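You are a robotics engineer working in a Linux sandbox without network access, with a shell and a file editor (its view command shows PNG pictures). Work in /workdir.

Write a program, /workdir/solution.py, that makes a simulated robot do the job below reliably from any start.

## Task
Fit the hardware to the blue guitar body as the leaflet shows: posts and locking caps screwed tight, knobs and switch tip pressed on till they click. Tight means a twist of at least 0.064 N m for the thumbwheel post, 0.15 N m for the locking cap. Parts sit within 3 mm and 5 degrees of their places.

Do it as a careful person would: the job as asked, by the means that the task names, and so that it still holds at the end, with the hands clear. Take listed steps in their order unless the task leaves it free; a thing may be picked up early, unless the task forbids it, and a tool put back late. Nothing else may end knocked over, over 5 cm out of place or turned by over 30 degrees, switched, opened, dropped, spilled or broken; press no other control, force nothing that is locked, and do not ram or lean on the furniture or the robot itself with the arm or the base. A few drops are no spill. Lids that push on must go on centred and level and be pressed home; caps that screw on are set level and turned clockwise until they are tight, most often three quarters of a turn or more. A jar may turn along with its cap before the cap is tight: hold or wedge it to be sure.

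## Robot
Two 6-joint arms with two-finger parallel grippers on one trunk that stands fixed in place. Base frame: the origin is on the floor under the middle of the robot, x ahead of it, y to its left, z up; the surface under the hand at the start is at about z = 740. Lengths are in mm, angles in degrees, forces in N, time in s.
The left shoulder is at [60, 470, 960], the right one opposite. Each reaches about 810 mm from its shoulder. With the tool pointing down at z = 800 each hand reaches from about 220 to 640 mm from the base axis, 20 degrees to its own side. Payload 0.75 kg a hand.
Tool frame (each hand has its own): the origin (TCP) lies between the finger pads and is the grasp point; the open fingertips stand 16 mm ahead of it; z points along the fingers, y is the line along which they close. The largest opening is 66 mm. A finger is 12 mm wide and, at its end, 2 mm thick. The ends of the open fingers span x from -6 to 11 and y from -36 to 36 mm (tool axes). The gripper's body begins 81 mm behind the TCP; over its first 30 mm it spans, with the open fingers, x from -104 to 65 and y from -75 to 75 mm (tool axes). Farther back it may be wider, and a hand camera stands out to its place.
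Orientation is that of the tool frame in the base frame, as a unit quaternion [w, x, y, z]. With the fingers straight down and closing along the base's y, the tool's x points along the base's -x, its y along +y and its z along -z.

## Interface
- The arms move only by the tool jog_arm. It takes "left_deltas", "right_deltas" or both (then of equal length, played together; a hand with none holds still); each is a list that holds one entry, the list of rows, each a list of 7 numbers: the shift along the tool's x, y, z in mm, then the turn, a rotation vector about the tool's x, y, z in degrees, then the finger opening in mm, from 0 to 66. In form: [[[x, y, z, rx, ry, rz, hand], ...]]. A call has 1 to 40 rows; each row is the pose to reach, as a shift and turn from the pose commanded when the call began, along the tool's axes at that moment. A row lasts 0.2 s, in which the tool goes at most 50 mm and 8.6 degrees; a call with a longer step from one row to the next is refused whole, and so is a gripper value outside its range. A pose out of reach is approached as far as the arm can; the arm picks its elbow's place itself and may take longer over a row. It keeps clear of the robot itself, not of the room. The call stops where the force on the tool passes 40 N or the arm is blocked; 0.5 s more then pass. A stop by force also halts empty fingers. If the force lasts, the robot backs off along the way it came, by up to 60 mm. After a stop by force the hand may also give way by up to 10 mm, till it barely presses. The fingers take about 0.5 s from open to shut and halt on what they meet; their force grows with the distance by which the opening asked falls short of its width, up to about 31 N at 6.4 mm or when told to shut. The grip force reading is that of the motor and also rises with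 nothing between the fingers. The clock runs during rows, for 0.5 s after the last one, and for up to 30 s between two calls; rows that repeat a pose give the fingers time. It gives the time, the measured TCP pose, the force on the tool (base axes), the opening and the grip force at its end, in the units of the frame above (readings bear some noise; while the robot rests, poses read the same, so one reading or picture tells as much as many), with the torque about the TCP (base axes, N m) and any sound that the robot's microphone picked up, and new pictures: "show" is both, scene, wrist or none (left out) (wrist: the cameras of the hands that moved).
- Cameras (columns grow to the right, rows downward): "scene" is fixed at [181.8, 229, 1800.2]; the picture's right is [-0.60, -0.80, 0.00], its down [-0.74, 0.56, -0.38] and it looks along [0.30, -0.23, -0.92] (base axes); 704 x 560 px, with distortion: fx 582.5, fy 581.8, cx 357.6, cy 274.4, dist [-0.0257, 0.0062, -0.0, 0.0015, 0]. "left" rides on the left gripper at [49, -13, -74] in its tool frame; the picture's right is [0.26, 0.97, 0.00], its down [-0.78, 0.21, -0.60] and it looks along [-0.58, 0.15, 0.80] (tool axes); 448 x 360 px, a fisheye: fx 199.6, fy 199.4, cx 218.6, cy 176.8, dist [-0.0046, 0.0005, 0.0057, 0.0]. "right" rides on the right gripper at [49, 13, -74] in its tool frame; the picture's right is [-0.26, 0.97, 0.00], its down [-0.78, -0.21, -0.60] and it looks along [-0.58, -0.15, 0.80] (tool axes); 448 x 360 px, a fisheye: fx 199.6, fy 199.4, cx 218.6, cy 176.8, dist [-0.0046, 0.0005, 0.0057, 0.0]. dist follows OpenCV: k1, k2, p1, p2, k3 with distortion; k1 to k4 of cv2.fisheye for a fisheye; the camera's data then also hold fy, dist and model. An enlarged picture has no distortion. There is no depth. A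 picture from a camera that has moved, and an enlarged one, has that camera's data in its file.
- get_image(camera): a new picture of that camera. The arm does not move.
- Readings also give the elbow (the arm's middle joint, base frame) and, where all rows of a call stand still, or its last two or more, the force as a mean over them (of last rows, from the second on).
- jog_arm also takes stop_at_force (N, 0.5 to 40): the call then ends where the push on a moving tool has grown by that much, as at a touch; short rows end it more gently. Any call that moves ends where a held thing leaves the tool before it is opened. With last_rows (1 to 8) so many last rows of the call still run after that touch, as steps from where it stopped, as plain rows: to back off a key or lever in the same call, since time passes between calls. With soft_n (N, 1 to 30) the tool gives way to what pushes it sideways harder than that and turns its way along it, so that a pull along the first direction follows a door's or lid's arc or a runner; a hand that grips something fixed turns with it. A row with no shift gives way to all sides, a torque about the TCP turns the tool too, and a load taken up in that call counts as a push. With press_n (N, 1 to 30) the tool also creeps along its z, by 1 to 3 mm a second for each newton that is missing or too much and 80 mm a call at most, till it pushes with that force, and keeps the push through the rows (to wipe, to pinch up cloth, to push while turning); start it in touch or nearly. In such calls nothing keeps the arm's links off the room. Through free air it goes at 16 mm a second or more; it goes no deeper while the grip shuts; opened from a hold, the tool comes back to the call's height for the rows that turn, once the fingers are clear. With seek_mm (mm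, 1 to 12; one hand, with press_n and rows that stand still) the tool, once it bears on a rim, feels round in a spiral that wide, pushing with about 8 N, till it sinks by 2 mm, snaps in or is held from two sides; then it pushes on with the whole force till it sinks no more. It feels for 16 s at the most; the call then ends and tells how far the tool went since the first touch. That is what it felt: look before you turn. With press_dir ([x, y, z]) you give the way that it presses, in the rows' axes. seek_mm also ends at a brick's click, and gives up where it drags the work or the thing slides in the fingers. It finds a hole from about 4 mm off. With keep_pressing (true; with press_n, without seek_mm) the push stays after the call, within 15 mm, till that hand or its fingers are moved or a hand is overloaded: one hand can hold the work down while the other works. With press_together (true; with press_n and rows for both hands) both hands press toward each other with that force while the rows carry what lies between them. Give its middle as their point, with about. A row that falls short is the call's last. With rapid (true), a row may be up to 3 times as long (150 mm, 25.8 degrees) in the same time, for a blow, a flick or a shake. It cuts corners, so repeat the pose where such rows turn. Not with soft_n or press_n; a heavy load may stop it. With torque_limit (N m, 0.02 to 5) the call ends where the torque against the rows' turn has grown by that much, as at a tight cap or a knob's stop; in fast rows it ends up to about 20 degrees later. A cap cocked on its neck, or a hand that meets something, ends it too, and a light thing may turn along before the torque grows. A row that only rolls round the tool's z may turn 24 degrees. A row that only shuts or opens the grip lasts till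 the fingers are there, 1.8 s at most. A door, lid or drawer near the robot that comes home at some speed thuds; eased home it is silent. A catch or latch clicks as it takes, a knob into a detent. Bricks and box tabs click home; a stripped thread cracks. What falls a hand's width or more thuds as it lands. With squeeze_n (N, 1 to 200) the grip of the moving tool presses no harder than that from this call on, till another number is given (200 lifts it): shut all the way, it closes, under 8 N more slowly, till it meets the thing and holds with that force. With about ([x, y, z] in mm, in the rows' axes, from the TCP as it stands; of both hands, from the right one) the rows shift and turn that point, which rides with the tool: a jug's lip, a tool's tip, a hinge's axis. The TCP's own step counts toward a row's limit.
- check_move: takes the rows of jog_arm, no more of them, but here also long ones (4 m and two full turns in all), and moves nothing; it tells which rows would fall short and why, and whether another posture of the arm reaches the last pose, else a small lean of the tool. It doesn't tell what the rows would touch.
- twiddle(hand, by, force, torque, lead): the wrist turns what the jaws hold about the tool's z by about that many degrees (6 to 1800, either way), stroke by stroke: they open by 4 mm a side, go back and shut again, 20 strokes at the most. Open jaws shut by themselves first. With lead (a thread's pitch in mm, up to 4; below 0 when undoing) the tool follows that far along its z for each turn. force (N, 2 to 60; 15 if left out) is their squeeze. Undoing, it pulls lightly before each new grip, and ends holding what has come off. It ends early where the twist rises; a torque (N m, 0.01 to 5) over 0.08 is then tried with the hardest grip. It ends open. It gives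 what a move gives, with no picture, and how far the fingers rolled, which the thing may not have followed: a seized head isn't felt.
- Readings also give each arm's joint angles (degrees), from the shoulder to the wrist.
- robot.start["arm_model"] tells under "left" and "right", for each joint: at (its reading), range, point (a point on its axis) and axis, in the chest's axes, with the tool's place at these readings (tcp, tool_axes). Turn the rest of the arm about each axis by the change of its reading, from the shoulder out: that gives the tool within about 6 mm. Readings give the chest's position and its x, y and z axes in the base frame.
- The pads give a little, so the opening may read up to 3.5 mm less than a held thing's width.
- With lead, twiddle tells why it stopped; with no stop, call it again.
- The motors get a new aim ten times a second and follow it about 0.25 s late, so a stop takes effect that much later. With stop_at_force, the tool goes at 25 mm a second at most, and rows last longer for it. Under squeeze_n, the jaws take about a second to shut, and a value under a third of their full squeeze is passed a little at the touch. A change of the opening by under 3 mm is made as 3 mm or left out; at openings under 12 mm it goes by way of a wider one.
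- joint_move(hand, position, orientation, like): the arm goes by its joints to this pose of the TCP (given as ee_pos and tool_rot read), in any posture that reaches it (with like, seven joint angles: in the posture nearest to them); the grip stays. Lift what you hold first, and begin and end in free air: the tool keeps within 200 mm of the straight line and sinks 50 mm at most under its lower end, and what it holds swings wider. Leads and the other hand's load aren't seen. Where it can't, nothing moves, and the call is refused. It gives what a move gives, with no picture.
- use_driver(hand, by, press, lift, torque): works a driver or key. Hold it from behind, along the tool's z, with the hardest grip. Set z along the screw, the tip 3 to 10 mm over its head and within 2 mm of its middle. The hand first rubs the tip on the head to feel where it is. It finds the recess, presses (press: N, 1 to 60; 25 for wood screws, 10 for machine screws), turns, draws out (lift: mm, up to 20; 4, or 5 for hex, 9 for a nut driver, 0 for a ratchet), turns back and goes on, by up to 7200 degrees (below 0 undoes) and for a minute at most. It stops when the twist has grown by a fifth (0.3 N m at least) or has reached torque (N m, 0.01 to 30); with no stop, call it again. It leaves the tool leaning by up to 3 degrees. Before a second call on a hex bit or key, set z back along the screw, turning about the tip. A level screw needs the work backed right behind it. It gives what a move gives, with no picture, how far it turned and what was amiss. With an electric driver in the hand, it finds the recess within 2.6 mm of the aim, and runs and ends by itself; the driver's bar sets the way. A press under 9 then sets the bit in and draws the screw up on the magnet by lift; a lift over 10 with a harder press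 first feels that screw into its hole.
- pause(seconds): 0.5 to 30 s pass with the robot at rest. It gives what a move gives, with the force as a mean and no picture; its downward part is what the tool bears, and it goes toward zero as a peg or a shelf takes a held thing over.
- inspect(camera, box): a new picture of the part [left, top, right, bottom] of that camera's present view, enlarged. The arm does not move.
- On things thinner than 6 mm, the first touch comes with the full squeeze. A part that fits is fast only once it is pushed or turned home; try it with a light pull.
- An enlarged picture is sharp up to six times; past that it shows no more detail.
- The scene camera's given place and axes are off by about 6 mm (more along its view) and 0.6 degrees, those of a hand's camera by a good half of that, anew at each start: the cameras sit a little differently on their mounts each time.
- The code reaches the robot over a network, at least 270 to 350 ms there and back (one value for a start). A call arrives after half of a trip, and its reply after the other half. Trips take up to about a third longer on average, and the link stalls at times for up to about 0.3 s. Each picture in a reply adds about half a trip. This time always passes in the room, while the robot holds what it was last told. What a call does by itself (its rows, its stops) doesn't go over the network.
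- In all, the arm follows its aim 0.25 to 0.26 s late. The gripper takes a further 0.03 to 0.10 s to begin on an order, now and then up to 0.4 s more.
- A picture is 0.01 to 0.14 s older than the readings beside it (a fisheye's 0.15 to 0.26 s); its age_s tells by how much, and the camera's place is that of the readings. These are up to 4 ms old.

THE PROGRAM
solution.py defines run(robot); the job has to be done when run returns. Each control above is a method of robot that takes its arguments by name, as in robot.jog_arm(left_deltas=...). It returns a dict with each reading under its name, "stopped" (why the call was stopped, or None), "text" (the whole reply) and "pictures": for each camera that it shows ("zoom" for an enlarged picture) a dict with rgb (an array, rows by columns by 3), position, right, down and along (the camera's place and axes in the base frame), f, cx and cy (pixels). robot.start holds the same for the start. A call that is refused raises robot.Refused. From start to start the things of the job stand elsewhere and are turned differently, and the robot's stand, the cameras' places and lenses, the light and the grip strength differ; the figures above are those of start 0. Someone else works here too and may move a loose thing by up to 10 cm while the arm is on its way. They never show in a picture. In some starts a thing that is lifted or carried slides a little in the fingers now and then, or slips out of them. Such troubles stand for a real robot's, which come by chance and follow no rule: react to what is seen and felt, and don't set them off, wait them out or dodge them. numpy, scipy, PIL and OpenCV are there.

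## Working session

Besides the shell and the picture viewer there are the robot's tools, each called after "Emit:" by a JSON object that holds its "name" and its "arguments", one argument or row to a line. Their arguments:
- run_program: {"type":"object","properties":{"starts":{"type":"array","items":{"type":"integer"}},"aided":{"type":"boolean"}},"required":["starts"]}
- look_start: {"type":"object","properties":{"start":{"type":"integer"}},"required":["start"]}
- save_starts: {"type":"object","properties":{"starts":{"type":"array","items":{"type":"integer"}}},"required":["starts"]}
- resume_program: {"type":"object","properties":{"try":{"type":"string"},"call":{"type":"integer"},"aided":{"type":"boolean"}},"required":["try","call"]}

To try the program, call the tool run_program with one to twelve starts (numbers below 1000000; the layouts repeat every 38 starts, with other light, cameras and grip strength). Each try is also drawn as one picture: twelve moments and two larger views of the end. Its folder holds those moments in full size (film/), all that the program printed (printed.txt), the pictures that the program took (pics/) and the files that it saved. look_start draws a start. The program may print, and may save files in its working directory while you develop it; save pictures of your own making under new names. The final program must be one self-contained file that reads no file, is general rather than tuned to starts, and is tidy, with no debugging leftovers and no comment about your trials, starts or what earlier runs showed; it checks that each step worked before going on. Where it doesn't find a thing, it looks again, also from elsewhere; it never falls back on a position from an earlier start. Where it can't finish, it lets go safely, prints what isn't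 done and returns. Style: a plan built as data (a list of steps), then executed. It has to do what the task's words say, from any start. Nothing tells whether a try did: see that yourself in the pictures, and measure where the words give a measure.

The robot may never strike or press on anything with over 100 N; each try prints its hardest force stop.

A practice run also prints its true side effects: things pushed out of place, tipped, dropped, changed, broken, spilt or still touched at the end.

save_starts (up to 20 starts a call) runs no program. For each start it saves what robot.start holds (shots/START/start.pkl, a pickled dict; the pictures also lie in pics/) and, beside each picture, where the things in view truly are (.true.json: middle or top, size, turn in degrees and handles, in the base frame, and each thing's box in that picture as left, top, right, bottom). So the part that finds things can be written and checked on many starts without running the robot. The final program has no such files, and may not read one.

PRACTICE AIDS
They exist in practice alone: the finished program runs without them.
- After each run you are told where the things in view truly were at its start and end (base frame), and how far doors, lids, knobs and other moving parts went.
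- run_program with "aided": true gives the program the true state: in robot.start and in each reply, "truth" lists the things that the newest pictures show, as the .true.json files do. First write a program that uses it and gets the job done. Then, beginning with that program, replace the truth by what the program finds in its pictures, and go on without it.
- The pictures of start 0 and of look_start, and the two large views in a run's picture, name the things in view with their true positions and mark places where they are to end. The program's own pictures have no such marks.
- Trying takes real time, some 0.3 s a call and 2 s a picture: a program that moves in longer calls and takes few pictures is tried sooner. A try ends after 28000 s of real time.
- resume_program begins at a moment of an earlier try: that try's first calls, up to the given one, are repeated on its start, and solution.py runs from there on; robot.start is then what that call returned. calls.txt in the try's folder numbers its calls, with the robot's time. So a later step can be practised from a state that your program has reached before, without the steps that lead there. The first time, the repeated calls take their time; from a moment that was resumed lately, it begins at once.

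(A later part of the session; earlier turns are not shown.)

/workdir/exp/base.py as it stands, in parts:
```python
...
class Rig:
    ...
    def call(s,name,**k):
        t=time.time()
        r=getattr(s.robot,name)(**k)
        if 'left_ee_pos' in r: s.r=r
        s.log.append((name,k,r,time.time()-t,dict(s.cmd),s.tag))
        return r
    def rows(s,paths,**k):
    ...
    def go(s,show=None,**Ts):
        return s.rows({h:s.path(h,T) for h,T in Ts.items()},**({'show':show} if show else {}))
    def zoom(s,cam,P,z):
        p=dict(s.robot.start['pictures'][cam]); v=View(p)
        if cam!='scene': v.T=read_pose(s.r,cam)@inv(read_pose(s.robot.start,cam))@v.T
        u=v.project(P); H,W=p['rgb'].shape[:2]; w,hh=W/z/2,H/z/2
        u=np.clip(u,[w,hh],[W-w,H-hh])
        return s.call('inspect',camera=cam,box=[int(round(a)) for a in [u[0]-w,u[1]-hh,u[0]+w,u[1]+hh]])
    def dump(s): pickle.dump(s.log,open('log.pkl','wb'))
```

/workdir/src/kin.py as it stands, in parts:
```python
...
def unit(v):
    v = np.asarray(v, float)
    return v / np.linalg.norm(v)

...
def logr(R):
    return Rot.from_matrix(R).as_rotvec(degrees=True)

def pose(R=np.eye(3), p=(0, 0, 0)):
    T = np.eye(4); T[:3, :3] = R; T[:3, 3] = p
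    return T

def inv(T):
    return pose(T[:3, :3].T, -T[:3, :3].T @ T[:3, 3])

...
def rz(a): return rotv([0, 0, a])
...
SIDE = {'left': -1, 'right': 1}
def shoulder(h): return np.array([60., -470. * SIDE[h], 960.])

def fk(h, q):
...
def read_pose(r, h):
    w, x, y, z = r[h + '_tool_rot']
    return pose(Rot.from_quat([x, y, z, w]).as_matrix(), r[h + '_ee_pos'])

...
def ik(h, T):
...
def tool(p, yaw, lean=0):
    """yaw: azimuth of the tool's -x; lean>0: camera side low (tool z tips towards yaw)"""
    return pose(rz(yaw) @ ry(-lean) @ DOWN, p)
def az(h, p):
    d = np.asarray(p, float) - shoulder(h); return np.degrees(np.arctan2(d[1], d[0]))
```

View /workdir/pics/a.png

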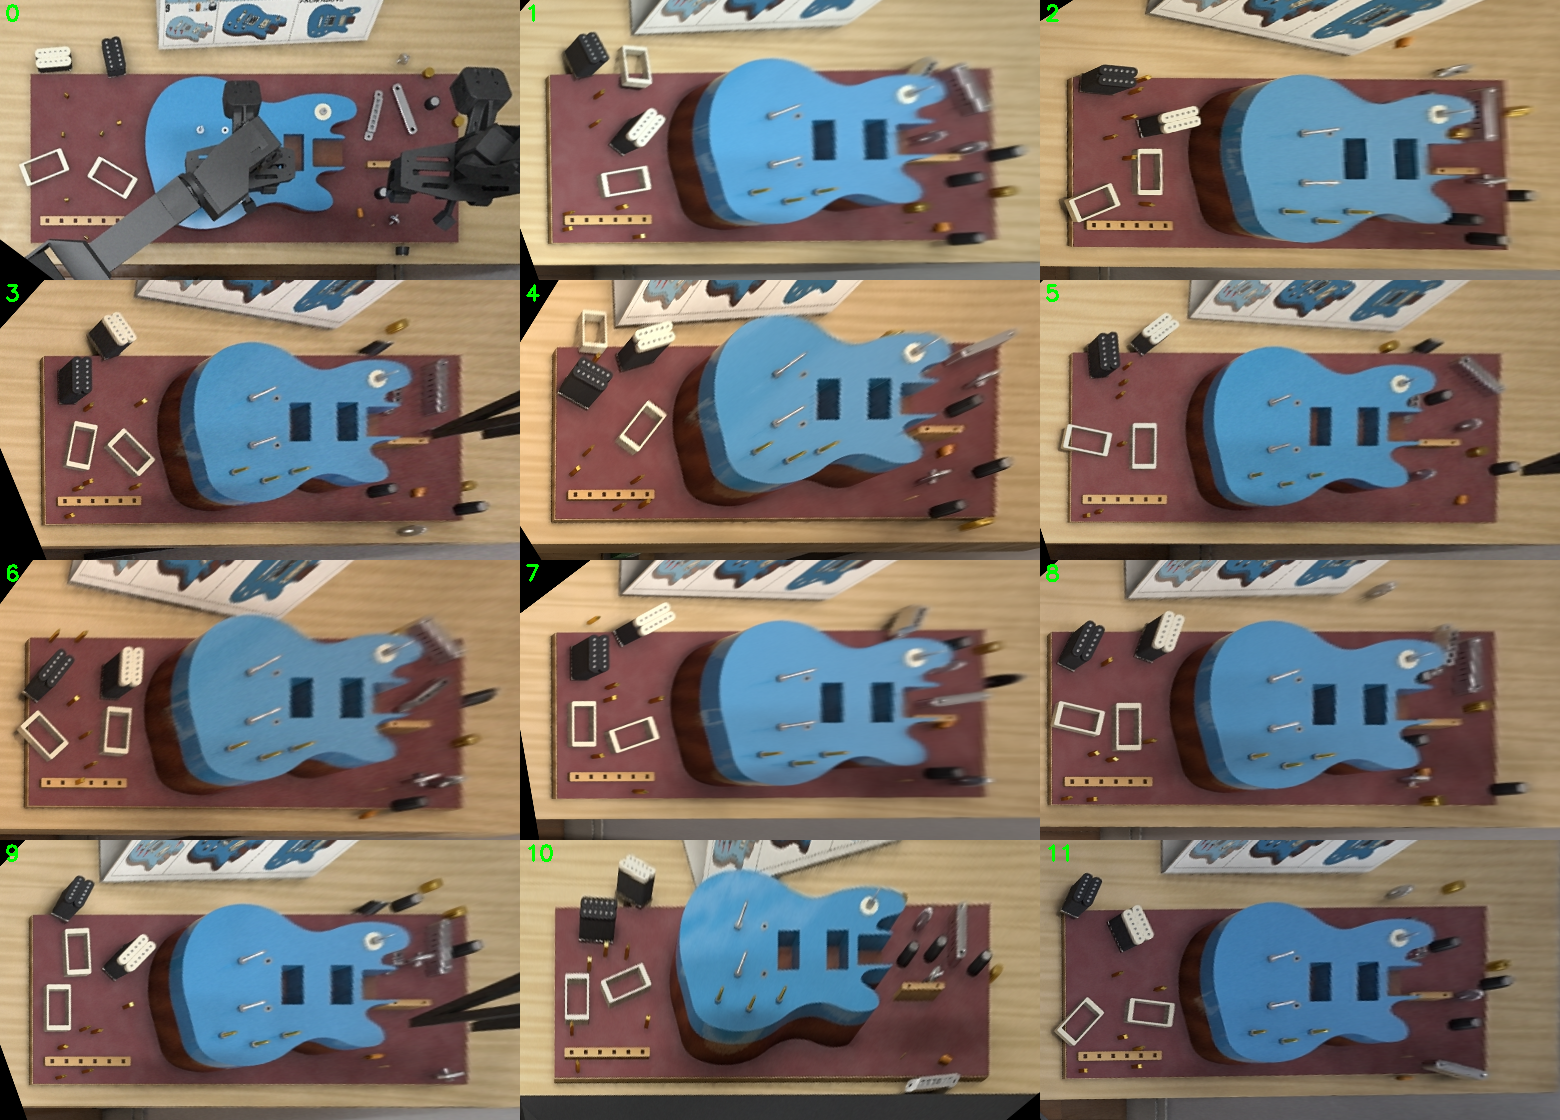

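```bash
cd /workdir && cat > exp/e5.py <<'E'
def which(robot):
    for s in range(20):
        st=pickle.load(open(f'/workdir/shots/{s}/start.pkl','rb'))
        if np.allclose(st['pictures']['scene']['position'],robot.start['pictures']['scene']['position'],atol=.5): return s
OFF={0:(0,0),1:(50,0),2:(50,-100),3:(50,-100),4:(100,0),5:(50,0),6:(100,-100),7:(50,0),8:(0,-100),9:(50,-100),10:(50,-50),11:(50,0),12:(100,0),13:(0,-100),14:(0,0),15:(0,-50),16:(0,0),17:(50,-50),18:(0,0),19:(100,-50)}
def run(robot):
    g=Rig(robot); s=which(robot); print('start',s)
    try: {0:noise,1:hyst}.get(s,survey)(g,s)
    finally: g.dump()
L,R='left','right'
def noise(g,s):
    T={L:tool([470,120,870],0,15),R:tool([500,-470,860],0,0)}
    g.go(**T)
    def at(d,n=1,**k): return g.rows({h:[pose(p=d)@T[h]]*n for h in T},**k)
    at([0,0,1.5])
    g.tag='zero1'
    for i in range(14): at([0,0,1.5])
    g.tag='zero8'
    for i in range(8): at([0,0,1.5],8)
    for tag,k in (('tiny',{}),('tinystop',dict(stop_at_force=30))):
        g.tag=tag
        for a in list(range(1,13))+list(range(11,-1,-1)): at([0,a*.2,1.5],**k)
    g.tag='grip'
    for i in range(6):
        g.grip={L:40+10*(i%2),R:40+10*(i%2)}; at([0,0,1.5],2)
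    g.tag='other'
    for i in range(6): g.rows({L:[pose(p=[0,0,1.5+i])@T[L]]})
    g.tag='back'
    for n in (1,6):
        g.tag='back%d'%n
        for i in range(10): g.rows({h:[pose(p=[0,4,1.5])@T[h]]*2+[pose(p=[0,0,1.5])@T[h]]*n for h in T})
    g.tag='joint'
    for i in range(8):
        for d in (6,0):
            U=pose(p=[0,d,1.5])@T[R]; x,y,z,w=Rot.from_matrix(U[:3,:3]).as_quat(); g.cmd[R]=U
            g.call('joint_move',hand=R,position=U[:3,3].tolist(),orientation=[w,x,y,z])
    g.tag='soft'
    for a in list(range(1,8))+list(range(6,-1,-1)): g.rows({R:[pose(p=[0,a*.2,1.5])@T[R]]},soft_n=30)
def hyst(g,s):
    g.go(right=tool([330,-450,1000],0))
    dq=np.array([0.16,1.01,-0.38,-1.7,1.64,2.64]); P=np.array([452.,38,793]); a=az(L,P)
    T=fk(L,ik(L,tool(P+[0,0,45],a,0))-dq); g.go(left=pose(p=[0,0,40])@T); g.go(left=T)
    M=read_pose(g.r,L); Pr=(M@inv(fk(L,ik(L,M)+dq))@np.r_[P,1])[:3]
    for tag,ax,st,n in (('tan',rz(a)[:,1],.6,7),('rad',rz(a)[:,0],1.2,6),('z',np.array([0,0,1.]),1.5,6)):
        g.tag=tag
        for i in list(range(1,n+1))+list(range(n-1,-n//2-1,-1)):
            g.rows({L:[pose(p=ax*st*i)@T]}); g.zoom(L,Pr,3)
def survey(g,s):
    ox,oy=OFF[s]
    def view(h,x,y,z=1000):
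        for lean in range(-10,50,5):
            a=az(h,[x,y,0])*.5
            T=tool([0,0,0],a,lean); d=T[:3,:3]@unit([-.42,0,.9]); c=np.array([x,y,749.])-d*(z-749)
            T[:3,3]=c-T[:3,:3]@[49,0,-74]
            w=T[:3,3]-199.74*T[:3,2]-shoulder(h)
            if np.linalg.norm(w)<580: return T
    g.tag='fing'
    for x in (300,410,520,630):
        g.tag='survey'
        g.go(left=view(L,x+ox,320+oy),right=view(R,x+ox,-330+oy),show='wrist')
        for h in SIDE: g.call('inspect',camera=h,box=[104,0,344,192])
    C=np.array([445+ox,-10+oy,793.])
    for h in SIDE:
        o=R if h==L else L
        g.tag=None; g.go(**{o:tool([330,-430*SIDE[o],1000],0),h:tool([400,-250*SIDE[h]+oy,980],0)})
        g.tag='cal'; a=az(h,C); u=rz(a)[:,0]
        for back,z,yaw,lean in ((60,940,0,0),(70,880,80,10),(20,900,150,-25),(90,930,-75,15),(30,880,-140,-30),(150,900,0,35),(120,980,0,-20),(10,870,20,40)):
            yaw=a-yaw*SIDE[h]
            for extra in range(0,200,10):
                T=tool(np.r_[C[:2],z]-u*(back+extra),yaw,lean)
                if np.linalg.norm(T[:3,3]-199.74*T[:3,2]-shoulder(h))<585: break
            if np.abs(ik(h,T)[[3,5]]).max()>170: print('skip',yaw); continue
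            g.go(**{h:T},show='wrist')
            if back==60:
                g.tag='fing'
                g.call('inspect',camera=h,box=[145,80,295,200])
                g.grip[h]=20; g.rows({h:[T]*3}); g.call('inspect',camera=h,box=[182,98,257,158]); g.grip[h]=66
                g.tag='cal'
E
cat src/kin.py src/cam0.py exp/base.py exp/e5.py > solution.py && python -c "import ast;ast.parse(open('solution.py').read())"
```

```text
(no output)
```

Emit:
{"name": "run_program", "arguments": {
  "starts": [0,1,2,4,6,8,10,11,12,15,18,19],
  "aided": true
}}

```text
start 0: the program ran to its end; ended at 174 s after 134 calls; force stops 0; side effects: none; picture: runs/007_start0/film.png
truly, at the start (base frame, mm): black humbucker pickup middle [640.0, 252.0, 758.0], turned -79.0 degrees; pickup ring middle [423.0, 391.0, 752.0], turned 22.0 degrees; cream humbucker pickup middle [637.0, 371.0, 753.0], turned 5.0 degrees; pickup ring middle [402.0, 255.0, 752.0], turned 150.0 degrees; guitar bridge middle [526.0, -266.0, 755.0], turned 77.0 degrees; brass saddle middle [282.0, 307.0, 756.0], turned 144.0 degrees; brass saddle middle [358.0, 346.0, 756.0], turned 12.0 degrees; brass saddle middle [487.0, 353.0, 756.0], turned -94.0 degrees; brass saddle middle [511.0, 242.0, 756.0], turned -165.0 degrees; brass saddle middle [565.0, 346.0, 756.0], turned -38.0 degrees; brass saddle middle [489.0, 276.0, 756.0], turned 59.0 degrees; tailpiece middle [537.0, -325.0, 755.0], turned -70.0 degrees; thumbwheel post middle [640.0, -327.0, 751.0], turned -69.0 degrees; locking cap middle [610.0, -375.0, 755.0], turned 99.0 degrees; thumbwheel post middle [317.0, -303.0, 760.0], turned 66.0 degrees; locking cap middle [513.0, -434.0, 755.0], turned 47.0 degrees
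truly, at the end (base frame, mm): black humbucker pickup middle [640.0, 252.0, 758.0], turned -79.0 degrees; pickup ring middle [423.0, 391.0, 752.0], turned 22.0 degrees; cream humbucker pickup middle [637.0, 371.0, 753.0], turned 5.0 degrees; pickup ring middle [402.0, 255.0, 752.0], turned 150.0 degrees; guitar bridge middle [526.0, -266.0, 755.0], turned 77.0 degrees; brass saddle middle [282.0, 307.0, 756.0], turned 144.0 degrees; brass saddle middle [358.0, 346.0, 756.0], turned 12.0 degrees; brass saddle middle [487.0, 353.0, 756.0], turned -94.0 degrees; brass saddle middle [511.0, 242.0, 756.0], turned -165.0 degrees; brass saddle middle [565.0, 346.0, 756.0], turned -38.0 degrees; brass saddle middle [489.0, 276.0, 756.0], turned 59.0 degrees; tailpiece middle [537.0, -325.0, 755.0], turned -70.0 degrees; thumbwheel post middle [640.0, -327.0, 751.0], turned -69.0 degrees; locking cap middle [610.0, -375.0, 755.0], turned 99.0 degrees; thumbwheel post middle [317.0, -303.0, 760.0], turned 66.0 degrees; locking cap middle [513.0, -434.0, 755.0], turned 47.0 degrees
start 0

start 1: the program ran to its end; ended at 79 s after 99 calls; force stops 0; side effects: none; picture: runs/007_start1/film.png
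truly, at the start (base frame, mm): black humbucker pickup middle [686.0, 362.0, 759.0], turned 101.0 degrees; pickup ring middle [673.0, 255.0, 751.0], turned 82.0 degrees; cream humbucker pickup middle [532.0, 272.0, 762.0], turned 50.0 degrees; pickup ring middle [441.0, 283.0, 752.0], turned -171.0 degrees; guitar bridge middle [636.0, -276.0, 755.0], turned -126.0 degrees; brass saddle middle [349.0, 397.0, 756.0], turned 102.0 degrees; brass saddle middle [555.0, 341.0, 756.0], turned -138.0 degrees; brass saddle middle [333.0, 260.0, 756.0], turned 95.0 degrees; brass saddle middle [613.0, 332.0, 756.0], turned -94.0 degrees; brass saddle middle [391.0, 292.0, 756.0], turned 125.0 degrees; brass saddle middle [380.0, 395.0, 756.0], turned -168.0 degrees; tailpiece middle [612.0, -364.0, 755.0], turned 119.0 degrees; thumbwheel post middle [496.0, -355.0, 760.0], turned 52.0 degrees; locking cap middle [385.0, -269.0, 755.0], turned -153.0 degrees; thumbwheel post middle [517.0, -281.0, 760.0], turned -17.0 degrees; locking cap middle [414.0, -433.0, 755.0], turned -66.0 degrees
truly, at the end (base frame, mm): black humbucker pickup middle [686.0, 362.0, 759.0], turned 101.0 degrees; pickup ring middle [673.0, 255.0, 751.0], turned 82.0 degrees; cream humbucker pickup middle [532.0, 272.0, 762.0], turned 50.0 degrees; pickup ring middle [441.0, 283.0, 752.0], turned -171.0 degrees; guitar bridge middle [636.0, -276.0, 755.0], turned -126.0 degrees; brass saddle middle [349.0, 397.0, 756.0], turned 102.0 degrees; brass saddle middle [555.0, 341.0, 756.0], turned -138.0 degrees; brass saddle middle [333.0, 260.0, 756.0], turned 95.0 degrees; brass saddle middle [613.0, 332.0, 756.0], turned -94.0 degrees; brass saddle middle [391.0, 292.0, 756.0], turned 125.0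 degrees; brass saddle middle [380.0, 395.0, 756.0], turned -168.0 degrees; tailpiece middle [612.0, -364.0, 755.0], turned 119.0 degrees; thumbwheel post middle [496.0, -355.0, 760.0], turned 52.0 degrees; locking cap middle [385.0, -269.0, 755.0], turned -153.0 degrees; thumbwheel post middle [517.0, -281.0, 760.0], turned -17.0 degrees; locking cap middle [414.0, -433.0, 755.0], turned -66.0 degrees
start 1

start 2: the program ran to its end; ended at 88 s after 36 calls; force stops 0; side effects: none; picture: runs/007_start2/film.png
truly, at the start (base frame, mm): black humbucker pickup middle [646.0, 274.0, 762.0], turned -5.0 degrees; pickup ring middle [411.0, 288.0, 752.0], turned 23.0 degrees; cream humbucker pickup middle [566.0, 159.0, 762.0], turned 14.0 degrees; pickup ring middle [472.0, 180.0, 752.0], turned -90.0 degrees; guitar bridge middle [587.0, -375.0, 755.0], turned -90.0 degrees; brass saddle middle [409.0, 187.0, 756.0], turned 155.0 degrees; brass saddle middle [630.0, 207.0, 756.0], turned 55.0 degrees; brass saddle middle [539.0, 257.0, 756.0], turned -150.0 degrees; brass saddle middle [499.0, 220.0, 756.0], turned 76.0 degrees; brass saddle middle [579.0, 219.0, 756.0], turned 149.0 degrees; brass saddle middle [654.0, 192.0, 756.0], turned 139.0 degrees; tailpiece middle [587.0, -465.0, 755.0], turned -90.0 degrees; thumbwheel post middle [677.0, -433.0, 750.0], turned 142.0 degrees; locking cap middle [550.0, -416.0, 755.0], turned -92.0 degrees; thumbwheel post middle [459.0, -458.0, 760.0], turned 32.0 degrees; locking cap middle [597.0, -549.0, 750.0], turned -142.0 degrees
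truly, at the end (base frame, mm): black humbucker pickup middle [646.0, 274.0, 762.0], turned -5.0 degrees; pickup ring middle [411.0, 288.0, 752.0], turned 23.0 degrees; cream humbucker pickup middle [566.0, 159.0, 762.0], turned 14.0 degrees; pickup ring middle [472.0, 180.0, 752.0], turned -90.0 degrees; guitar bridge middle [587.0, -375.0, 755.0], turned -90.0 degrees; brass saddle middle [409.0, 187.0, 756.0], turned 155.0 degrees; brass saddle middle [630.0, 207.0, 756.0], turned 55.0 degrees; brass saddle middle [539.0, 257.0, 756.0], turned -150.0 degrees; brass saddle middle [499.0, 220.0, 756.0], turned 76.0 degrees; brass saddle middle [579.0, 219.0, 756.0], turned 149.0 degrees; brass saddle middle [654.0, 192.0, 756.0], turned 139.0 degrees; tailpiece middle [587.0, -465.0, 755.0], turned -90.0 degrees; thumbwheel post middle [677.0, -433.0, 750.0], turned 142.0 degrees; locking cap middle [550.0, -416.0, 755.0], turned -92.0 degrees; thumbwheel post middle [459.0, -458.0, 760.0], turned 32.0 degrees; locking cap middle [597.0, -549.0, 750.0], turned -142.0 degrees
start 2

start 4: the program ran to its end; ended at 90 s after 36 calls; force stops 0; side effects: none; picture: runs/007_start4/film.png
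truly, at the start (base frame, mm): black humbucker pickup middle [618.0, 381.0, 762.0], turned -29.0 degrees; pickup ring middle [740.0, 350.0, 749.0], turned -97.0 degrees; cream humbucker pickup middle [686.0, 268.0, 762.0], turned -164.0 degrees; pickup ring middle [546.0, 259.0, 752.0], turned -128.0 degrees; guitar bridge middle [673.0, -276.0, 755.0], turned 80.0 degrees; brass saddle middle [443.0, 269.0, 756.0], turned 18.0 degrees; brass saddle middle [396.0, 254.0, 756.0], turned -100.0 degrees; brass saddle middle [499.0, 364.0, 756.0], turned 48.0 degrees; brass saddle middle [390.0, 303.0, 756.0], turned -168.0 degrees; brass saddle middle [674.0, 353.0, 756.0], turned 103.0 degrees; brass saddle middle [460.0, 389.0, 756.0], turned -66.0 degrees; tailpiece middle [690.0, -379.0, 755.0], turned 22.0 degrees; thumbwheel post middle [623.0, -370.0, 760.0], turned 96.0 degrees; locking cap middle [722.0, -224.0, 750.0], turned 18.0 degrees; thumbwheel post middle [440.0, -284.0, 760.0], turned 94.0 degrees; locking cap middle [358.0, -399.0, 750.0], turned 88.0 degrees
truly, at the end (base frame, mm): black humbucker pickup middle [618.0, 381.0, 762.0], turned -29.0 degrees; pickup ring middle [740.0, 350.0, 749.0], turned -97.0 degrees; cream humbucker pickup middle [686.0, 268.0, 762.0], turned -164.0 degrees; pickup ring middle [546.0, 259.0, 752.0], turned -128.0 degrees; guitar bridge middle [673.0, -276.0, 755.0], turned 80.0 degrees; brass saddle middle [443.0, 269.0, 756.0], turned 18.0 degrees; brass saddle middle [396.0, 254.0, 756.0], turned -100.0 degrees; brass saddle middle [499.0, 364.0, 756.0], turned 48.0 degrees; brass saddle middle [390.0, 303.0, 756.0], turned -168.0 degrees; brass saddle middle [674.0, 353.0, 756.0], turned 103.0 degrees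; brass saddle middle [460.0, 389.0, 756.0], turned -66.0 degrees; tailpiece middle [690.0, -379.0, 755.0], turned 22.0 degrees; thumbwheel post middle [623.0, -370.0, 760.0], turned 96.0 degrees; locking cap middle [722.0, -224.0, 750.0], turned 18.0 degrees; thumbwheel post middle [440.0, -284.0, 760.0], turned 94.0 degrees; locking cap middle [358.0, -399.0, 750.0], turned 88.0 degrees
start 4

start 6: the program ran to its end; ended at 93 s after 36 calls; force stops 0; side effects: none; picture: runs/007_start6/film.png
truly, at the start (base frame, mm): black humbucker pickup middle [616.0, 250.0, 762.0], turned -128.0 degrees; pickup ring middle [509.0, 247.0, 752.0], turned -46.0 degrees; cream humbucker pickup middle [620.0, 110.0, 762.0], turned -93.0 degrees; pickup ring middle [519.0, 104.0, 752.0], turned -94.0 degrees; guitar bridge middle [593.0, -491.0, 755.0], turned 38.0 degrees; brass saddle middle [703.0, 177.0, 756.0], turned -179.0 degrees; brass saddle middle [576.0, 192.0, 756.0], turned -47.0 degrees; brass saddle middle [417.0, 179.0, 756.0], turned -90.0 degrees; brass saddle middle [450.0, 156.0, 756.0], turned -166.0 degrees; brass saddle middle [704.0, 229.0, 756.0], turned 80.0 degrees; brass saddle middle [509.0, 167.0, 756.0], turned 21.0 degrees; tailpiece middle [697.0, -507.0, 755.0], turned 135.0 degrees; thumbwheel post middle [423.0, -470.0, 760.0], turned 31.0 degrees; locking cap middle [706.0, -431.0, 755.0], turned 166.0 degrees; thumbwheel post middle [418.0, -518.0, 760.0], turned 65.0 degrees; locking cap middle [502.0, -573.0, 755.0], turned -145.0 degrees
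truly, at the end (base frame, mm): black humbucker pickup middle [616.0, 250.0, 762.0], turned -128.0 degrees; pickup ring middle [509.0, 247.0, 752.0], turned -46.0 degrees; cream humbucker pickup middle [620.0, 110.0, 762.0], turned -93.0 degrees; pickup ring middle [519.0, 104.0, 752.0], turned -94.0 degrees; guitar bridge middle [593.0, -491.0, 755.0], turned 38.0 degrees; brass saddle middle [703.0, 177.0, 756.0], turned -179.0 degrees; brass saddle middle [576.0, 192.0, 756.0], turned -47.0 degrees; brass saddle middle [417.0, 179.0, 756.0], turned -90.0 degrees; brass saddle middle [450.0, 156.0, 756.0], turned -166.0 degrees; brass saddle middle [704.0, 229.0, 756.0], turned 80.0 degrees; brass saddle middle [509.0, 167.0, 756.0], turned 21.0 degrees; tailpiece middle [697.0, -507.0, 755.0], turned 135.0 degrees; thumbwheel post middle [423.0, -470.0, 760.0], turned 31.0 degrees; thumbwheel post middle [418.0, -518.0, 760.0], turned 65.0 degrees; locking cap middle [502.0, -573.0, 755.0], turned -145.0 degrees; black control knob middle [377.0, -459.0, 757.0], turned -16.0 degrees
start 6

start 8: the program ran to its end; ended at 93 s after 36 calls; force stops 0; side effects: none; picture: runs/007_start8/film.png
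truly, at the start (base frame, mm): black humbucker pickup middle [570.0, 280.0, 762.0], turned -116.0 degrees; pickup ring middle [438.0, 274.0, 752.0], turned 167.0 degrees; cream humbucker pickup middle [587.0, 133.0, 762.0], turned 70.0 degrees; pickup ring middle [422.0, 180.0, 752.0], turned -90.0 degrees; guitar bridge middle [570.0, -421.0, 755.0], turned 79.0 degrees; brass saddle middle [282.0, 250.0, 756.0], turned -92.0 degrees; brass saddle middle [370.0, 247.0, 756.0], turned -50.0 degrees; brass saddle middle [284.0, 299.0, 756.0], turned -166.0 degrees; brass saddle middle [394.0, 140.0, 756.0], turned -12.0 degrees; brass saddle middle [546.0, 221.0, 756.0], turned -78.0 degrees; brass saddle middle [359.0, 212.0, 756.0], turned 146.0 degrees; tailpiece middle [537.0, -465.0, 755.0], turned -90.0 degrees; thumbwheel post middle [319.0, -348.0, 760.0], turned -14.0 degrees; locking cap middle [280.0, -399.0, 755.0], turned 47.0 degrees; thumbwheel post middle [689.0, -313.0, 751.0], turned 36.0 degrees; locking cap middle [460.0, -484.0, 755.0], turned -172.0 degrees
truly, at the end (base frame, mm): black humbucker pickup middle [570.0, 280.0, 762.0], turned -116.0 degrees; pickup ring middle [438.0, 274.0, 752.0], turned 167.0 degrees; cream humbucker pickup middle [587.0, 133.0, 762.0], turned 70.0 degrees; pickup ring middle [422.0, 180.0, 752.0], turned -90.0 degrees; guitar bridge middle [570.0, -421.0, 755.0], turned 79.0 degrees; brass saddle middle [282.0, 250.0, 756.0], turned -92.0 degrees; brass saddle middle [370.0, 247.0, 756.0], turned -50.0 degrees; brass saddle middle [284.0, 299.0, 756.0], turned -166.0 degrees; brass saddle middle [394.0, 140.0, 756.0], turned -12.0 degrees; brass saddle middle [546.0, 221.0, 756.0], turned -78.0 degrees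; brass saddle middle [359.0, 212.0, 756.0], turned 146.0 degrees; tailpiece middle [537.0, -465.0, 755.0], turned -90.0 degrees; thumbwheel post middle [319.0, -348.0, 760.0], turned -14.0 degrees; locking cap middle [280.0, -399.0, 755.0], turned 47.0 degrees; thumbwheel post middle [689.0, -313.0, 751.0], turned 36.0 degrees; locking cap middle [460.0, -484.0, 755.0], turned -172.0 degrees
start 8

start 10: the program ran to its end; ended at 89 s after 36 calls; force stops 0; side effects: none; picture: runs/007_start10/film.png
truly, at the start (base frame, mm): black humbucker pickup middle [607.0, 286.0, 762.0], turned 175.0 degrees; pickup ring middle [472.0, 325.0, 752.0], turned -90.0 degrees; cream humbucker pickup middle [690.0, 212.0, 759.0], turned 135.0 degrees; pickup ring middle [498.0, 229.0, 752.0], turned -157.0 degrees; guitar bridge middle [308.0, -377.0, 750.0], turned -175.0 degrees; brass saddle middle [422.0, 187.0, 756.0], turned -10.0 degrees; brass saddle middle [536.0, 301.0, 756.0], turned 172.0 degrees; brass saddle middle [409.0, 335.0, 756.0], turned -86.0 degrees; brass saddle middle [335.0, 323.0, 756.0], turned -66.0 degrees; brass saddle middle [564.0, 269.0, 756.0], turned 3.0 degrees; brass saddle middle [559.0, 227.0, 756.0], turned -115.0 degrees; tailpiece middle [587.0, -415.0, 755.0], turned -90.0 degrees; thumbwheel post middle [609.0, -342.0, 760.0], turned 46.0 degrees; locking cap middle [650.0, -303.0, 755.0], turned -15.0 degrees; thumbwheel post middle [500.0, -363.0, 759.0], turned 24.0 degrees; locking cap middle [528.0, -501.0, 746.0], turned 81.0 degrees
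truly, at the end (base frame, mm): black humbucker pickup middle [607.0, 286.0, 762.0], turned 175.0 degrees; pickup ring middle [472.0, 325.0, 752.0], turned -90.0 degrees; cream humbucker pickup middle [690.0, 212.0, 759.0], turned 135.0 degrees; pickup ring middle [498.0, 229.0, 752.0], turned -157.0 degrees; guitar bridge middle [308.0, -377.0, 750.0], turned -175.0 degrees; brass saddle middle [422.0, 187.0, 756.0], turned -10.0 degrees; brass saddle middle [536.0, 301.0, 756.0], turned 172.0 degrees; brass saddle middle [409.0, 335.0, 756.0], turned -86.0 degrees; brass saddle middle [335.0, 323.0, 756.0], turned -66.0 degrees; brass saddle middle [564.0, 269.0, 756.0], turned 3.0 degrees; brass saddle middle [559.0, 227.0, 756.0], turned -115.0 degrees; tailpiece middle [587.0, -415.0, 755.0], turned -90.0 degrees; thumbwheel post middle [609.0, -342.0, 760.0], turned 46.0 degrees; thumbwheel post middle [500.0, -363.0, 759.0], turned 24.0 degrees; locking cap middle [528.0, -501.0, 746.0], turned 81.0 degrees; black control knob middle [558.0, -371.0, 757.0], turned -155.0 degrees
start 10

start 11: the program ran to its end; ended at 90 s after 36 calls; force stops 0; side effects: none; picture: runs/007_start11/film.png
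truly, at the start (base frame, mm): black humbucker pickup middle [681.0, 399.0, 759.0], turned -119.0 degrees; pickup ring middle [436.0, 397.0, 752.0], turned 47.0 degrees; cream humbucker pickup middle [613.0, 306.0, 762.0], turned -65.0 degrees; pickup ring middle [452.0, 256.0, 752.0], turned -8.0 degrees; guitar bridge middle [587.0, -275.0, 755.0], turned -90.0 degrees; brass saddle middle [529.0, 323.0, 756.0], turned -172.0 degrees; brass saddle middle [338.0, 392.0, 756.0], turned 92.0 degrees; brass saddle middle [381.0, 281.0, 756.0], turned 27.0 degrees; brass saddle middle [499.0, 238.0, 756.0], turned -18.0 degrees; brass saddle middle [404.0, 313.0, 756.0], turned -66.0 degrees; brass saddle middle [345.0, 285.0, 756.0], turned -81.0 degrees; tailpiece middle [329.0, -356.0, 755.0], turned -16.0 degrees; thumbwheel post middle [689.0, -253.0, 751.0], turned -86.0 degrees; locking cap middle [702.0, -378.0, 746.0], turned -80.0 degrees; thumbwheel post middle [476.0, -369.0, 760.0], turned -19.0 degrees; locking cap middle [542.0, -470.0, 746.0], turned 42.0 degrees
truly, at the end (base frame, mm): black humbucker pickup middle [681.0, 399.0, 759.0], turned -119.0 degrees; pickup ring middle [436.0, 397.0, 752.0], turned 47.0 degrees; cream humbucker pickup middle [613.0, 306.0, 762.0], turned -65.0 degrees; pickup ring middle [452.0, 256.0, 752.0], turned -8.0 degrees; guitar bridge middle [587.0, -275.0, 755.0], turned -90.0 degrees; brass saddle middle [529.0, 323.0, 756.0], turned -172.0 degrees; brass saddle middle [338.0, 392.0, 756.0], turned 92.0 degrees; brass saddle middle [381.0, 281.0, 756.0], turned 27.0 degrees; brass saddle middle [499.0, 238.0, 756.0], turned -18.0 degrees; brass saddle middle [404.0, 313.0, 756.0], turned -66.0 degrees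; brass saddle middle [345.0, 285.0, 756.0], turned -81.0 degrees; thumbwheel post middle [689.0, -253.0, 751.0], turned -86.0 degrees; locking cap middle [702.0, -378.0, 746.0], turned -80.0 degrees; thumbwheel post middle [476.0, -369.0, 760.0], turned -19.0 degrees; locking cap middle [542.0, -470.0, 746.0], turned 42.0 degrees; black control knob middle [579.0, -331.0, 757.0], turned 42.0 degrees
start 11

start 12: the program ran to its end; ended at 88 s after 36 calls; force stops 0; side effects: none; picture: runs/007_start12/film.png
truly, at the start (base frame, mm): black humbucker pickup middle [611.0, 361.0, 762.0], turned 3.0 degrees; pickup ring middle [512.0, 357.0, 752.0], turned 90.0 degrees; cream humbucker pickup middle [716.0, 245.0, 762.0], turned -107.0 degrees; pickup ring middle [587.0, 243.0, 752.0], turned -72.0 degrees; guitar bridge middle [739.0, -306.0, 751.0], turned -150.0 degrees; brass saddle middle [459.0, 308.0, 756.0], turned 26.0 degrees; brass saddle middle [440.0, 259.0, 756.0], turned 38.0 degrees; brass saddle middle [540.0, 399.0, 756.0], turned 50.0 degrees; brass saddle middle [499.0, 232.0, 756.0], turned -118.0 degrees; brass saddle middle [723.0, 338.0, 747.0], turned 83.0 degrees; brass saddle middle [573.0, 317.0, 756.0], turned -170.0 degrees; tailpiece middle [637.0, -365.0, 755.0], turned -90.0 degrees; thumbwheel post middle [383.0, -379.0, 760.0], turned 75.0 degrees; locking cap middle [511.0, -280.0, 755.0], turned -99.0 degrees; thumbwheel post middle [549.0, -322.0, 760.0], turned -12.0 degrees; locking cap middle [589.0, -398.0, 755.0], turned -2.0 degrees
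truly, at the end (base frame, mm): black humbucker pickup middle [611.0, 361.0, 762.0], turned 3.0 degrees; pickup ring middle [512.0, 357.0, 752.0], turned 90.0 degrees; cream humbucker pickup middle [716.0, 245.0, 762.0], turned -107.0 degrees; pickup ring middle [587.0, 243.0, 752.0], turned -72.0 degrees; guitar bridge middle [739.0, -306.0, 751.0], turned -150.0 degrees; brass saddle middle [459.0, 308.0, 756.0], turned 26.0 degrees; brass saddle middle [440.0, 259.0, 756.0], turned 38.0 degrees; brass saddle middle [540.0, 399.0, 756.0], turned 50.0 degrees; brass saddle middle [499.0, 232.0, 756.0], turned -118.0 degrees; brass saddle middle [723.0, 338.0, 747.0], turned 83.0 degrees; brass saddle middle [573.0, 317.0, 756.0], turned -170.0 degrees; tailpiece middle [637.0, -365.0, 755.0], turned -90.0 degrees; thumbwheel post middle [383.0, -379.0, 760.0], turned 75.0 degrees; locking cap middle [511.0, -280.0, 755.0], turned -99.0 degrees; thumbwheel post middle [549.0, -322.0, 760.0], turned -12.0 degrees; locking cap middle [589.0, -398.0, 755.0], turned -2.0 degrees
start 12

start 15: the program ran to its end; ended at 90 s after 36 calls; force stops 0; side effects: none; picture: runs/007_start15/film.png
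truly, at the start (base frame, mm): black humbucker pickup middle [636.0, 241.0, 758.0], turned -153.0 degrees; pickup ring middle [422.0, 325.0, 752.0], turned -90.0 degrees; cream humbucker pickup middle [547.0, 230.0, 762.0], turned -90.0 degrees; pickup ring middle [422.0, 230.0, 752.0], turned -90.0 degrees; guitar bridge middle [508.0, -364.0, 755.0], turned -168.0 degrees; brass saddle middle [349.0, 241.0, 756.0], turned -59.0 degrees; brass saddle middle [489.0, 269.0, 756.0], turned 179.0 degrees; brass saddle middle [539.0, 300.0, 756.0], turned 52.0 degrees; brass saddle middle [287.0, 334.0, 756.0], turned -16.0 degrees; brass saddle middle [427.0, 272.0, 756.0], turned -37.0 degrees; brass saddle middle [488.0, 318.0, 756.0], turned 22.0 degrees; tailpiece middle [640.0, -400.0, 752.0], turned 39.0 degrees; thumbwheel post middle [335.0, -382.0, 760.0], turned 53.0 degrees; locking cap middle [573.0, -414.0, 755.0], turned -96.0 degrees; thumbwheel post middle [555.0, -366.0, 760.0], turned -104.0 degrees; locking cap middle [276.0, -434.0, 755.0], turned -75.0 degrees
truly, at the end (base frame, mm): black humbucker pickup middle [636.0, 241.0, 758.0], turned -153.0 degrees; pickup ring middle [422.0, 325.0, 752.0], turned -90.0 degrees; cream humbucker pickup middle [547.0, 230.0, 762.0], turned -90.0 degrees; pickup ring middle [422.0, 230.0, 752.0], turned -90.0 degrees; guitar bridge middle [508.0, -364.0, 755.0], turned -168.0 degrees; brass saddle middle [349.0, 241.0, 756.0], turned -59.0 degrees; brass saddle middle [489.0, 269.0, 756.0], turned 179.0 degrees; brass saddle middle [539.0, 300.0, 756.0], turned 52.0 degrees; brass saddle middle [287.0, 334.0, 756.0], turned -16.0 degrees; brass saddle middle [427.0, 272.0, 756.0], turned -37.0 degrees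; brass saddle middle [488.0, 318.0, 756.0], turned 22.0 degrees; tailpiece middle [640.0, -400.0, 752.0], turned 39.0 degrees; thumbwheel post middle [335.0, -382.0, 760.0], turned 53.0 degrees; locking cap middle [573.0, -414.0, 755.0], turned -96.0 degrees; thumbwheel post middle [555.0, -366.0, 760.0], turned -104.0 degrees; black control knob middle [371.0, -306.0, 757.0], turned 45.0 degrees
start 15

start 18: the program ran to its end; ended at 90 s after 36 calls; force stops 0; side effects: none; picture: runs/007_start18/film.png
truly, at the start (base frame, mm): black humbucker pickup middle [627.0, 312.0, 759.0], turned -162.0 degrees; pickup ring middle [444.0, 396.0, 752.0], turned 16.0 degrees; cream humbucker pickup middle [525.0, 240.0, 762.0], turned 97.0 degrees; pickup ring middle [390.0, 260.0, 752.0], turned -180.0 degrees; guitar bridge middle [581.0, -265.0, 755.0], turned 70.0 degrees; brass saddle middle [291.0, 326.0, 756.0], turned 161.0 degrees; brass saddle middle [522.0, 322.0, 756.0], turned 119.0 degrees; brass saddle middle [371.0, 380.0, 756.0], turned 61.0 degrees; brass saddle middle [290.0, 237.0, 756.0], turned 3.0 degrees; brass saddle middle [339.0, 246.0, 756.0], turned 80.0 degrees; brass saddle middle [607.0, 381.0, 756.0], turned 3.0 degrees; tailpiece middle [607.0, -357.0, 755.0], turned -165.0 degrees; thumbwheel post middle [510.0, -353.0, 760.0], turned 100.0 degrees; locking cap middle [279.0, -336.0, 755.0], turned -79.0 degrees; thumbwheel post middle [448.0, -310.0, 760.0], turned -122.0 degrees; locking cap middle [300.0, -420.0, 755.0], turned -62.0 degrees
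truly, at the end (base frame, mm): black humbucker pickup middle [627.0, 312.0, 759.0], turned -162.0 degrees; pickup ring middle [444.0, 396.0, 752.0], turned 16.0 degrees; cream humbucker pickup middle [525.0, 240.0, 762.0], turned 97.0 degrees; pickup ring middle [390.0, 260.0, 752.0], turned -180.0 degrees; guitar bridge middle [581.0, -265.0, 755.0], turned 70.0 degrees; brass saddle middle [291.0, 326.0, 756.0], turned 161.0 degrees; brass saddle middle [522.0, 322.0, 756.0], turned 119.0 degrees; brass saddle middle [371.0, 380.0, 756.0], turned 61.0 degrees; brass saddle middle [290.0, 237.0, 756.0], turned 3.0 degrees; brass saddle middle [339.0, 246.0, 756.0], turned 80.0 degrees; brass saddle middle [607.0, 381.0, 756.0], turned 3.0 degrees; thumbwheel post middle [510.0, -353.0, 760.0], turned 100.0 degrees; locking cap middle [279.0, -336.0, 755.0], turned -79.0 degrees; thumbwheel post middle [448.0, -310.0, 760.0], turned -122.0 degrees; locking cap middle [300.0, -420.0, 755.0], turned -62.0 degrees; black control knob middle [382.0, -345.0, 757.0], turned -149.0 degrees
start 18

start 19: the program ran to its end; ended at 89 s after 36 calls; force stops 0; side effects: none; picture: runs/007_start19/film.png
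truly, at the start (base frame, mm): black humbucker pickup middle [683.0, 326.0, 762.0], turned 103.0 degrees; pickup ring middle [554.0, 331.0, 752.0], turned -61.0 degrees; cream humbucker pickup middle [686.0, 251.0, 762.0], turned -93.0 degrees; pickup ring middle [487.0, 223.0, 752.0], turned -117.0 degrees; guitar bridge middle [627.0, -322.0, 755.0], turned 139.0 degrees; brass saddle middle [614.0, 272.0, 756.0], turned 97.0 degrees; brass saddle middle [388.0, 331.0, 756.0], turned 103.0 degrees; brass saddle middle [591.0, 219.0, 756.0], turned -63.0 degrees; brass saddle middle [572.0, 189.0, 756.0], turned -6.0 degrees; brass saddle middle [625.0, 342.0, 756.0], turned -128.0 degrees; brass saddle middle [396.0, 263.0, 756.0], turned -61.0 degrees; tailpiece middle [710.0, -406.0, 755.0], turned -92.0 degrees; thumbwheel post middle [707.0, -308.0, 760.0], turned 35.0 degrees; locking cap middle [384.0, -318.0, 755.0], turned 56.0 degrees; thumbwheel post middle [730.0, -354.0, 751.0], turned 100.0 degrees; locking cap middle [523.0, -499.0, 750.0], turned 143.0 degrees
truly, at the end (base frame, mm): black humbucker pickup middle [683.0, 326.0, 762.0], turned 103.0 degrees; pickup ring middle [554.0, 331.0, 752.0], turned -61.0 degrees; cream humbucker pickup middle [686.0, 251.0, 762.0], turned -93.0 degrees; pickup ring middle [487.0, 223.0, 752.0], turned -117.0 degrees; guitar bridge middle [627.0, -322.0, 755.0], turned 139.0 degrees; brass saddle middle [614.0, 272.0, 756.0], turned 97.0 degrees; brass saddle middle [388.0, 331.0, 756.0], turned 103.0 degrees; brass saddle middle [591.0, 219.0, 756.0], turned -63.0 degrees; brass saddle middle [572.0, 189.0, 756.0], turned -6.0 degrees; brass saddle middle [625.0, 342.0, 756.0], turned -128.0 degrees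; brass saddle middle [396.0, 263.0, 756.0], turned -61.0 degrees; tailpiece middle [710.0, -406.0, 755.0], turned -92.0 degrees; thumbwheel post middle [707.0, -308.0, 760.0], turned 35.0 degrees; locking cap middle [384.0, -318.0, 755.0], turned 56.0 degrees; thumbwheel post middle [730.0, -354.0, 751.0], turned 100.0 degrees; locking cap middle [523.0, -499.0, 750.0], turned 143.0 degrees
start 19
```

```bash
cd /workdir && cat > v2.py <<'E'
from dev import *
log=pickle.load(open('runs/007_start0/log.pkl','rb'))
from itertools import groupby
for tag,G in groupby(log[1:],key=lambda e:e[5]):
    G=list(G); h='right'
    P=np.array([e[2][h+'_ee_pos'] for e in G]); C=np.array([e[4][h][:3,3] for e in G])
    O=np.array([logr(read_pose(e[2],h)[:3,:3]@e[4][h][:3,:3].T) for e in G])
    print(tag,'dt',(G[-1][2]['time']-G[0][2]['time'])/max(1,len(G)-1))
    print('  x',P[:,0]-500); print('  y',P[:,1]+470); print('  z',P[:,2]-860)
    if tag in('tiny','tinystop','soft','joint'): print(' cy',C[:,1]+470)
    print('  ori sd',O.std(0))
E
python v2.py
```

```text
None dt 1.1000000000000005
  x [0.8 0.7]
  y [2. 2.]
  z [3.3 2.9]
  ori sd [0. 0. 0.]
zero1 dt 1.0384615384615385
  x [ 0.6  0.5  0.4  0.3  0.3  0.2  0.1 -0.1 -0.2 -0.2 -0.3 -0.3 -0.3 -0.4]
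  y [2.1 2.3 2.3 2.4 2.4 2.4 2.4 2.3 2.3 2.3 2.3 2.4 2.4 2.4]
  z [2.8 2.5 2.4 2.3 2.2 2.1 2.  1.8 1.7 1.6 1.5 1.5 1.4 1.3]
  ori sd [0.   0.09 0.  ]
zero8 dt 2.4285714285714284
  x [-0.5 -0.5 -0.6 -0.7 -0.7 -0.7 -0.8 -0.8]
  y [2.6 2.6 2.6 2.7 2.8 2.8 2.9 2.9]
  z [1.4 1.2 1.1 0.9 0.6 0.5 0.4 0.3]
  ori sd [0.   0.06 0.  ]
tiny dt 1.0434782608695652
  x [-0.9 -1.  -1.  -1.  -1.1 -1.1 -1.1 -1.2 -1.2 -1.3 -1.4 -1.5 -1.6 -1.7 -1.7 -1.8 -1.8 -1.8 -1.9 -1.9 -1.9 -1.9 -1.8 -1.8]
  y [2.9 2.9 2.9 2.9 3.  3.  3.  3.6 3.6 4.3 4.4 4.4 4.4 4.4 4.5 4.5 4.7 4.7 4.7 4.7 4.7 4.6 4.6 4.6]
  z [ 0.3  0.2  0.1  0.  -0.1 -0.2 -0.2 -0.3 -0.3 -0.5 -0.7 -0.8 -0.9 -1.  -1.  -1.  -1.1 -1.1 -1.2 -1.2 -1.2 -1.2 -1.2 -1.2]
 cy [0.2 0.4 0.6 0.8 1.  1.2 1.4 1.6 1.8 2.  2.2 2.4 2.2 2.  1.8 1.6 1.4 1.2 1.  0.8 0.6 0.4 0.2 0. ]
  ori sd [0.   0.06 0.05]
tinystop dt 1.034782608695652
  x [-1.7 -1.7 -1.7 -1.6 -1.7 -1.7 -1.7 -1.8 -1.7 -1.7 -1.7 -1.7 -1.8 -1.8 -1.8 -1.8 -1.8 -1.8 -1.8 -1.8 -1.8 -1.7 -1.7 -1.7]
  y [4.6 4.6 4.6 4.5 4.5 4.5 4.5 4.5 4.5 4.5 4.6 4.6 4.6 4.7 4.7 4.7 4.8 4.8 4.8 4.8 4.7 4.7 4.7 4.4]
  z [-1.2 -1.2 -1.2 -1.2 -1.2 -1.3 -1.3 -1.3 -1.3 -1.3 -1.3 -1.4 -1.4 -1.5 -1.5 -1.5 -1.5 -1.5 -1.6 -1.6 -1.6 -1.6 -1.6 -1.6]
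 cy [0.2 0.4 0.6 0.8 1.  1.2 1.4 1.6 1.8 2.  2.2 2.4 2.2 2.  1.8 1.6 1.4 1.2 1.  0.8 0.6 0.4 0.2 0. ]
  ori sd [0.   0.03 0.03]
grip dt 1.4599999999999995
  x [-2.7 -2.2 -2.1 -2.  -2.3 -1.6]
  y [3.5 3.9 3.4 3.  3.3 3.4]
  z [-1.3 -1.4 -1.4 -1.6 -1.6 -1.6]
  ori sd [0.08 0.08 0.06]
other dt 1.0200000000000018
  x [-1.7 -1.7 -1.7 -1.8 -1.8 -1.8]
  y [3.4 3.4 3.4 3.3 3.3 3.3]
  z [-1.6 -1.7 -1.8 -1.8 -1.8 -1.9]
  ori sd [0. 0. 0.]
back1 dt 1.4333333333333325
  x [-2.  -1.8 -1.8 -1.7 -1.7 -1.7 -1.6 -1.7 -1.7 -1.7]
  y [4.5 3.6 4.8 4.4 4.7 4.8 4.4 4.6 4.6 4.6]
  z [-1.9 -1.8 -1.9 -1.9 -1.8 -1.8 -1.7 -1.7 -1.8 -1.8]
  ori sd [0. 0. 0.]
back6 dt 2.4444444444444446
  x [-1.8 -1.8 -1.8 -1.9 -1.9 -1.9 -1.9 -1.9 -1.8 -1.9]
  y [4.5 4.4 3.9 3.9 4.  4.4 4.1 4.4 4.9 4.8]
  z [-1.9 -1.9 -1.8 -1.8 -1.8 -1.8 -1.8 -1.8 -1.7 -1.7]
  ori sd [0.05 0.   0.06]
joint dt 1.073333333333333
  x [-2.  -2.3 -2.5 -2.5 -2.6 -2.4 -2.6 -2.6 -2.7 -2.8 -2.8 -3.  -3.  -2.9 -3.2 -3.1]
  y [5.5 1.1 5.1 1.5 5.  1.4 5.  1.4 4.8 1.4 4.7 1.3 5.  1.5 4.7 1.3]
  z [-1.7 -2.6 -2.6 -2.6 -2.8 -3.1 -3.1 -3.2 -3.2 -3.1 -3.6 -3.4 -3.6 -3.6 -3.7 -3.9]
 cy [6. 0. 6. 0. 6. 0. 6. 0. 6. 0. 6. 0. 6. 0. 6. 0.]
  ori sd [0.   0.11 0.06]
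soft dt 1.030769230769231
  x [-3.2 -3.3 -3.4 -3.4 -3.4 -3.4 -3.4 -3.4 -3.4 -3.4 -3.4 -3.4 -3.5 -3.6]
  y [1.2 1.2 1.1 1.1 1.1 1.1 1.1 1.1 1.1 1.1 1.1 1.1 1.3 1.2]
  z [-4.  -4.1 -4.2 -4.2 -4.2 -4.3 -4.3 -4.3 -4.3 -4.4 -4.4 -4.4 -4.3 -4.3]
 cy [0.2 0.4 0.6 0.8 1.  1.2 1.4 1.2 1.  0.8 0.6 0.4 0.2 0. ]
  ori sd [0.   0.06 0.  ]
```

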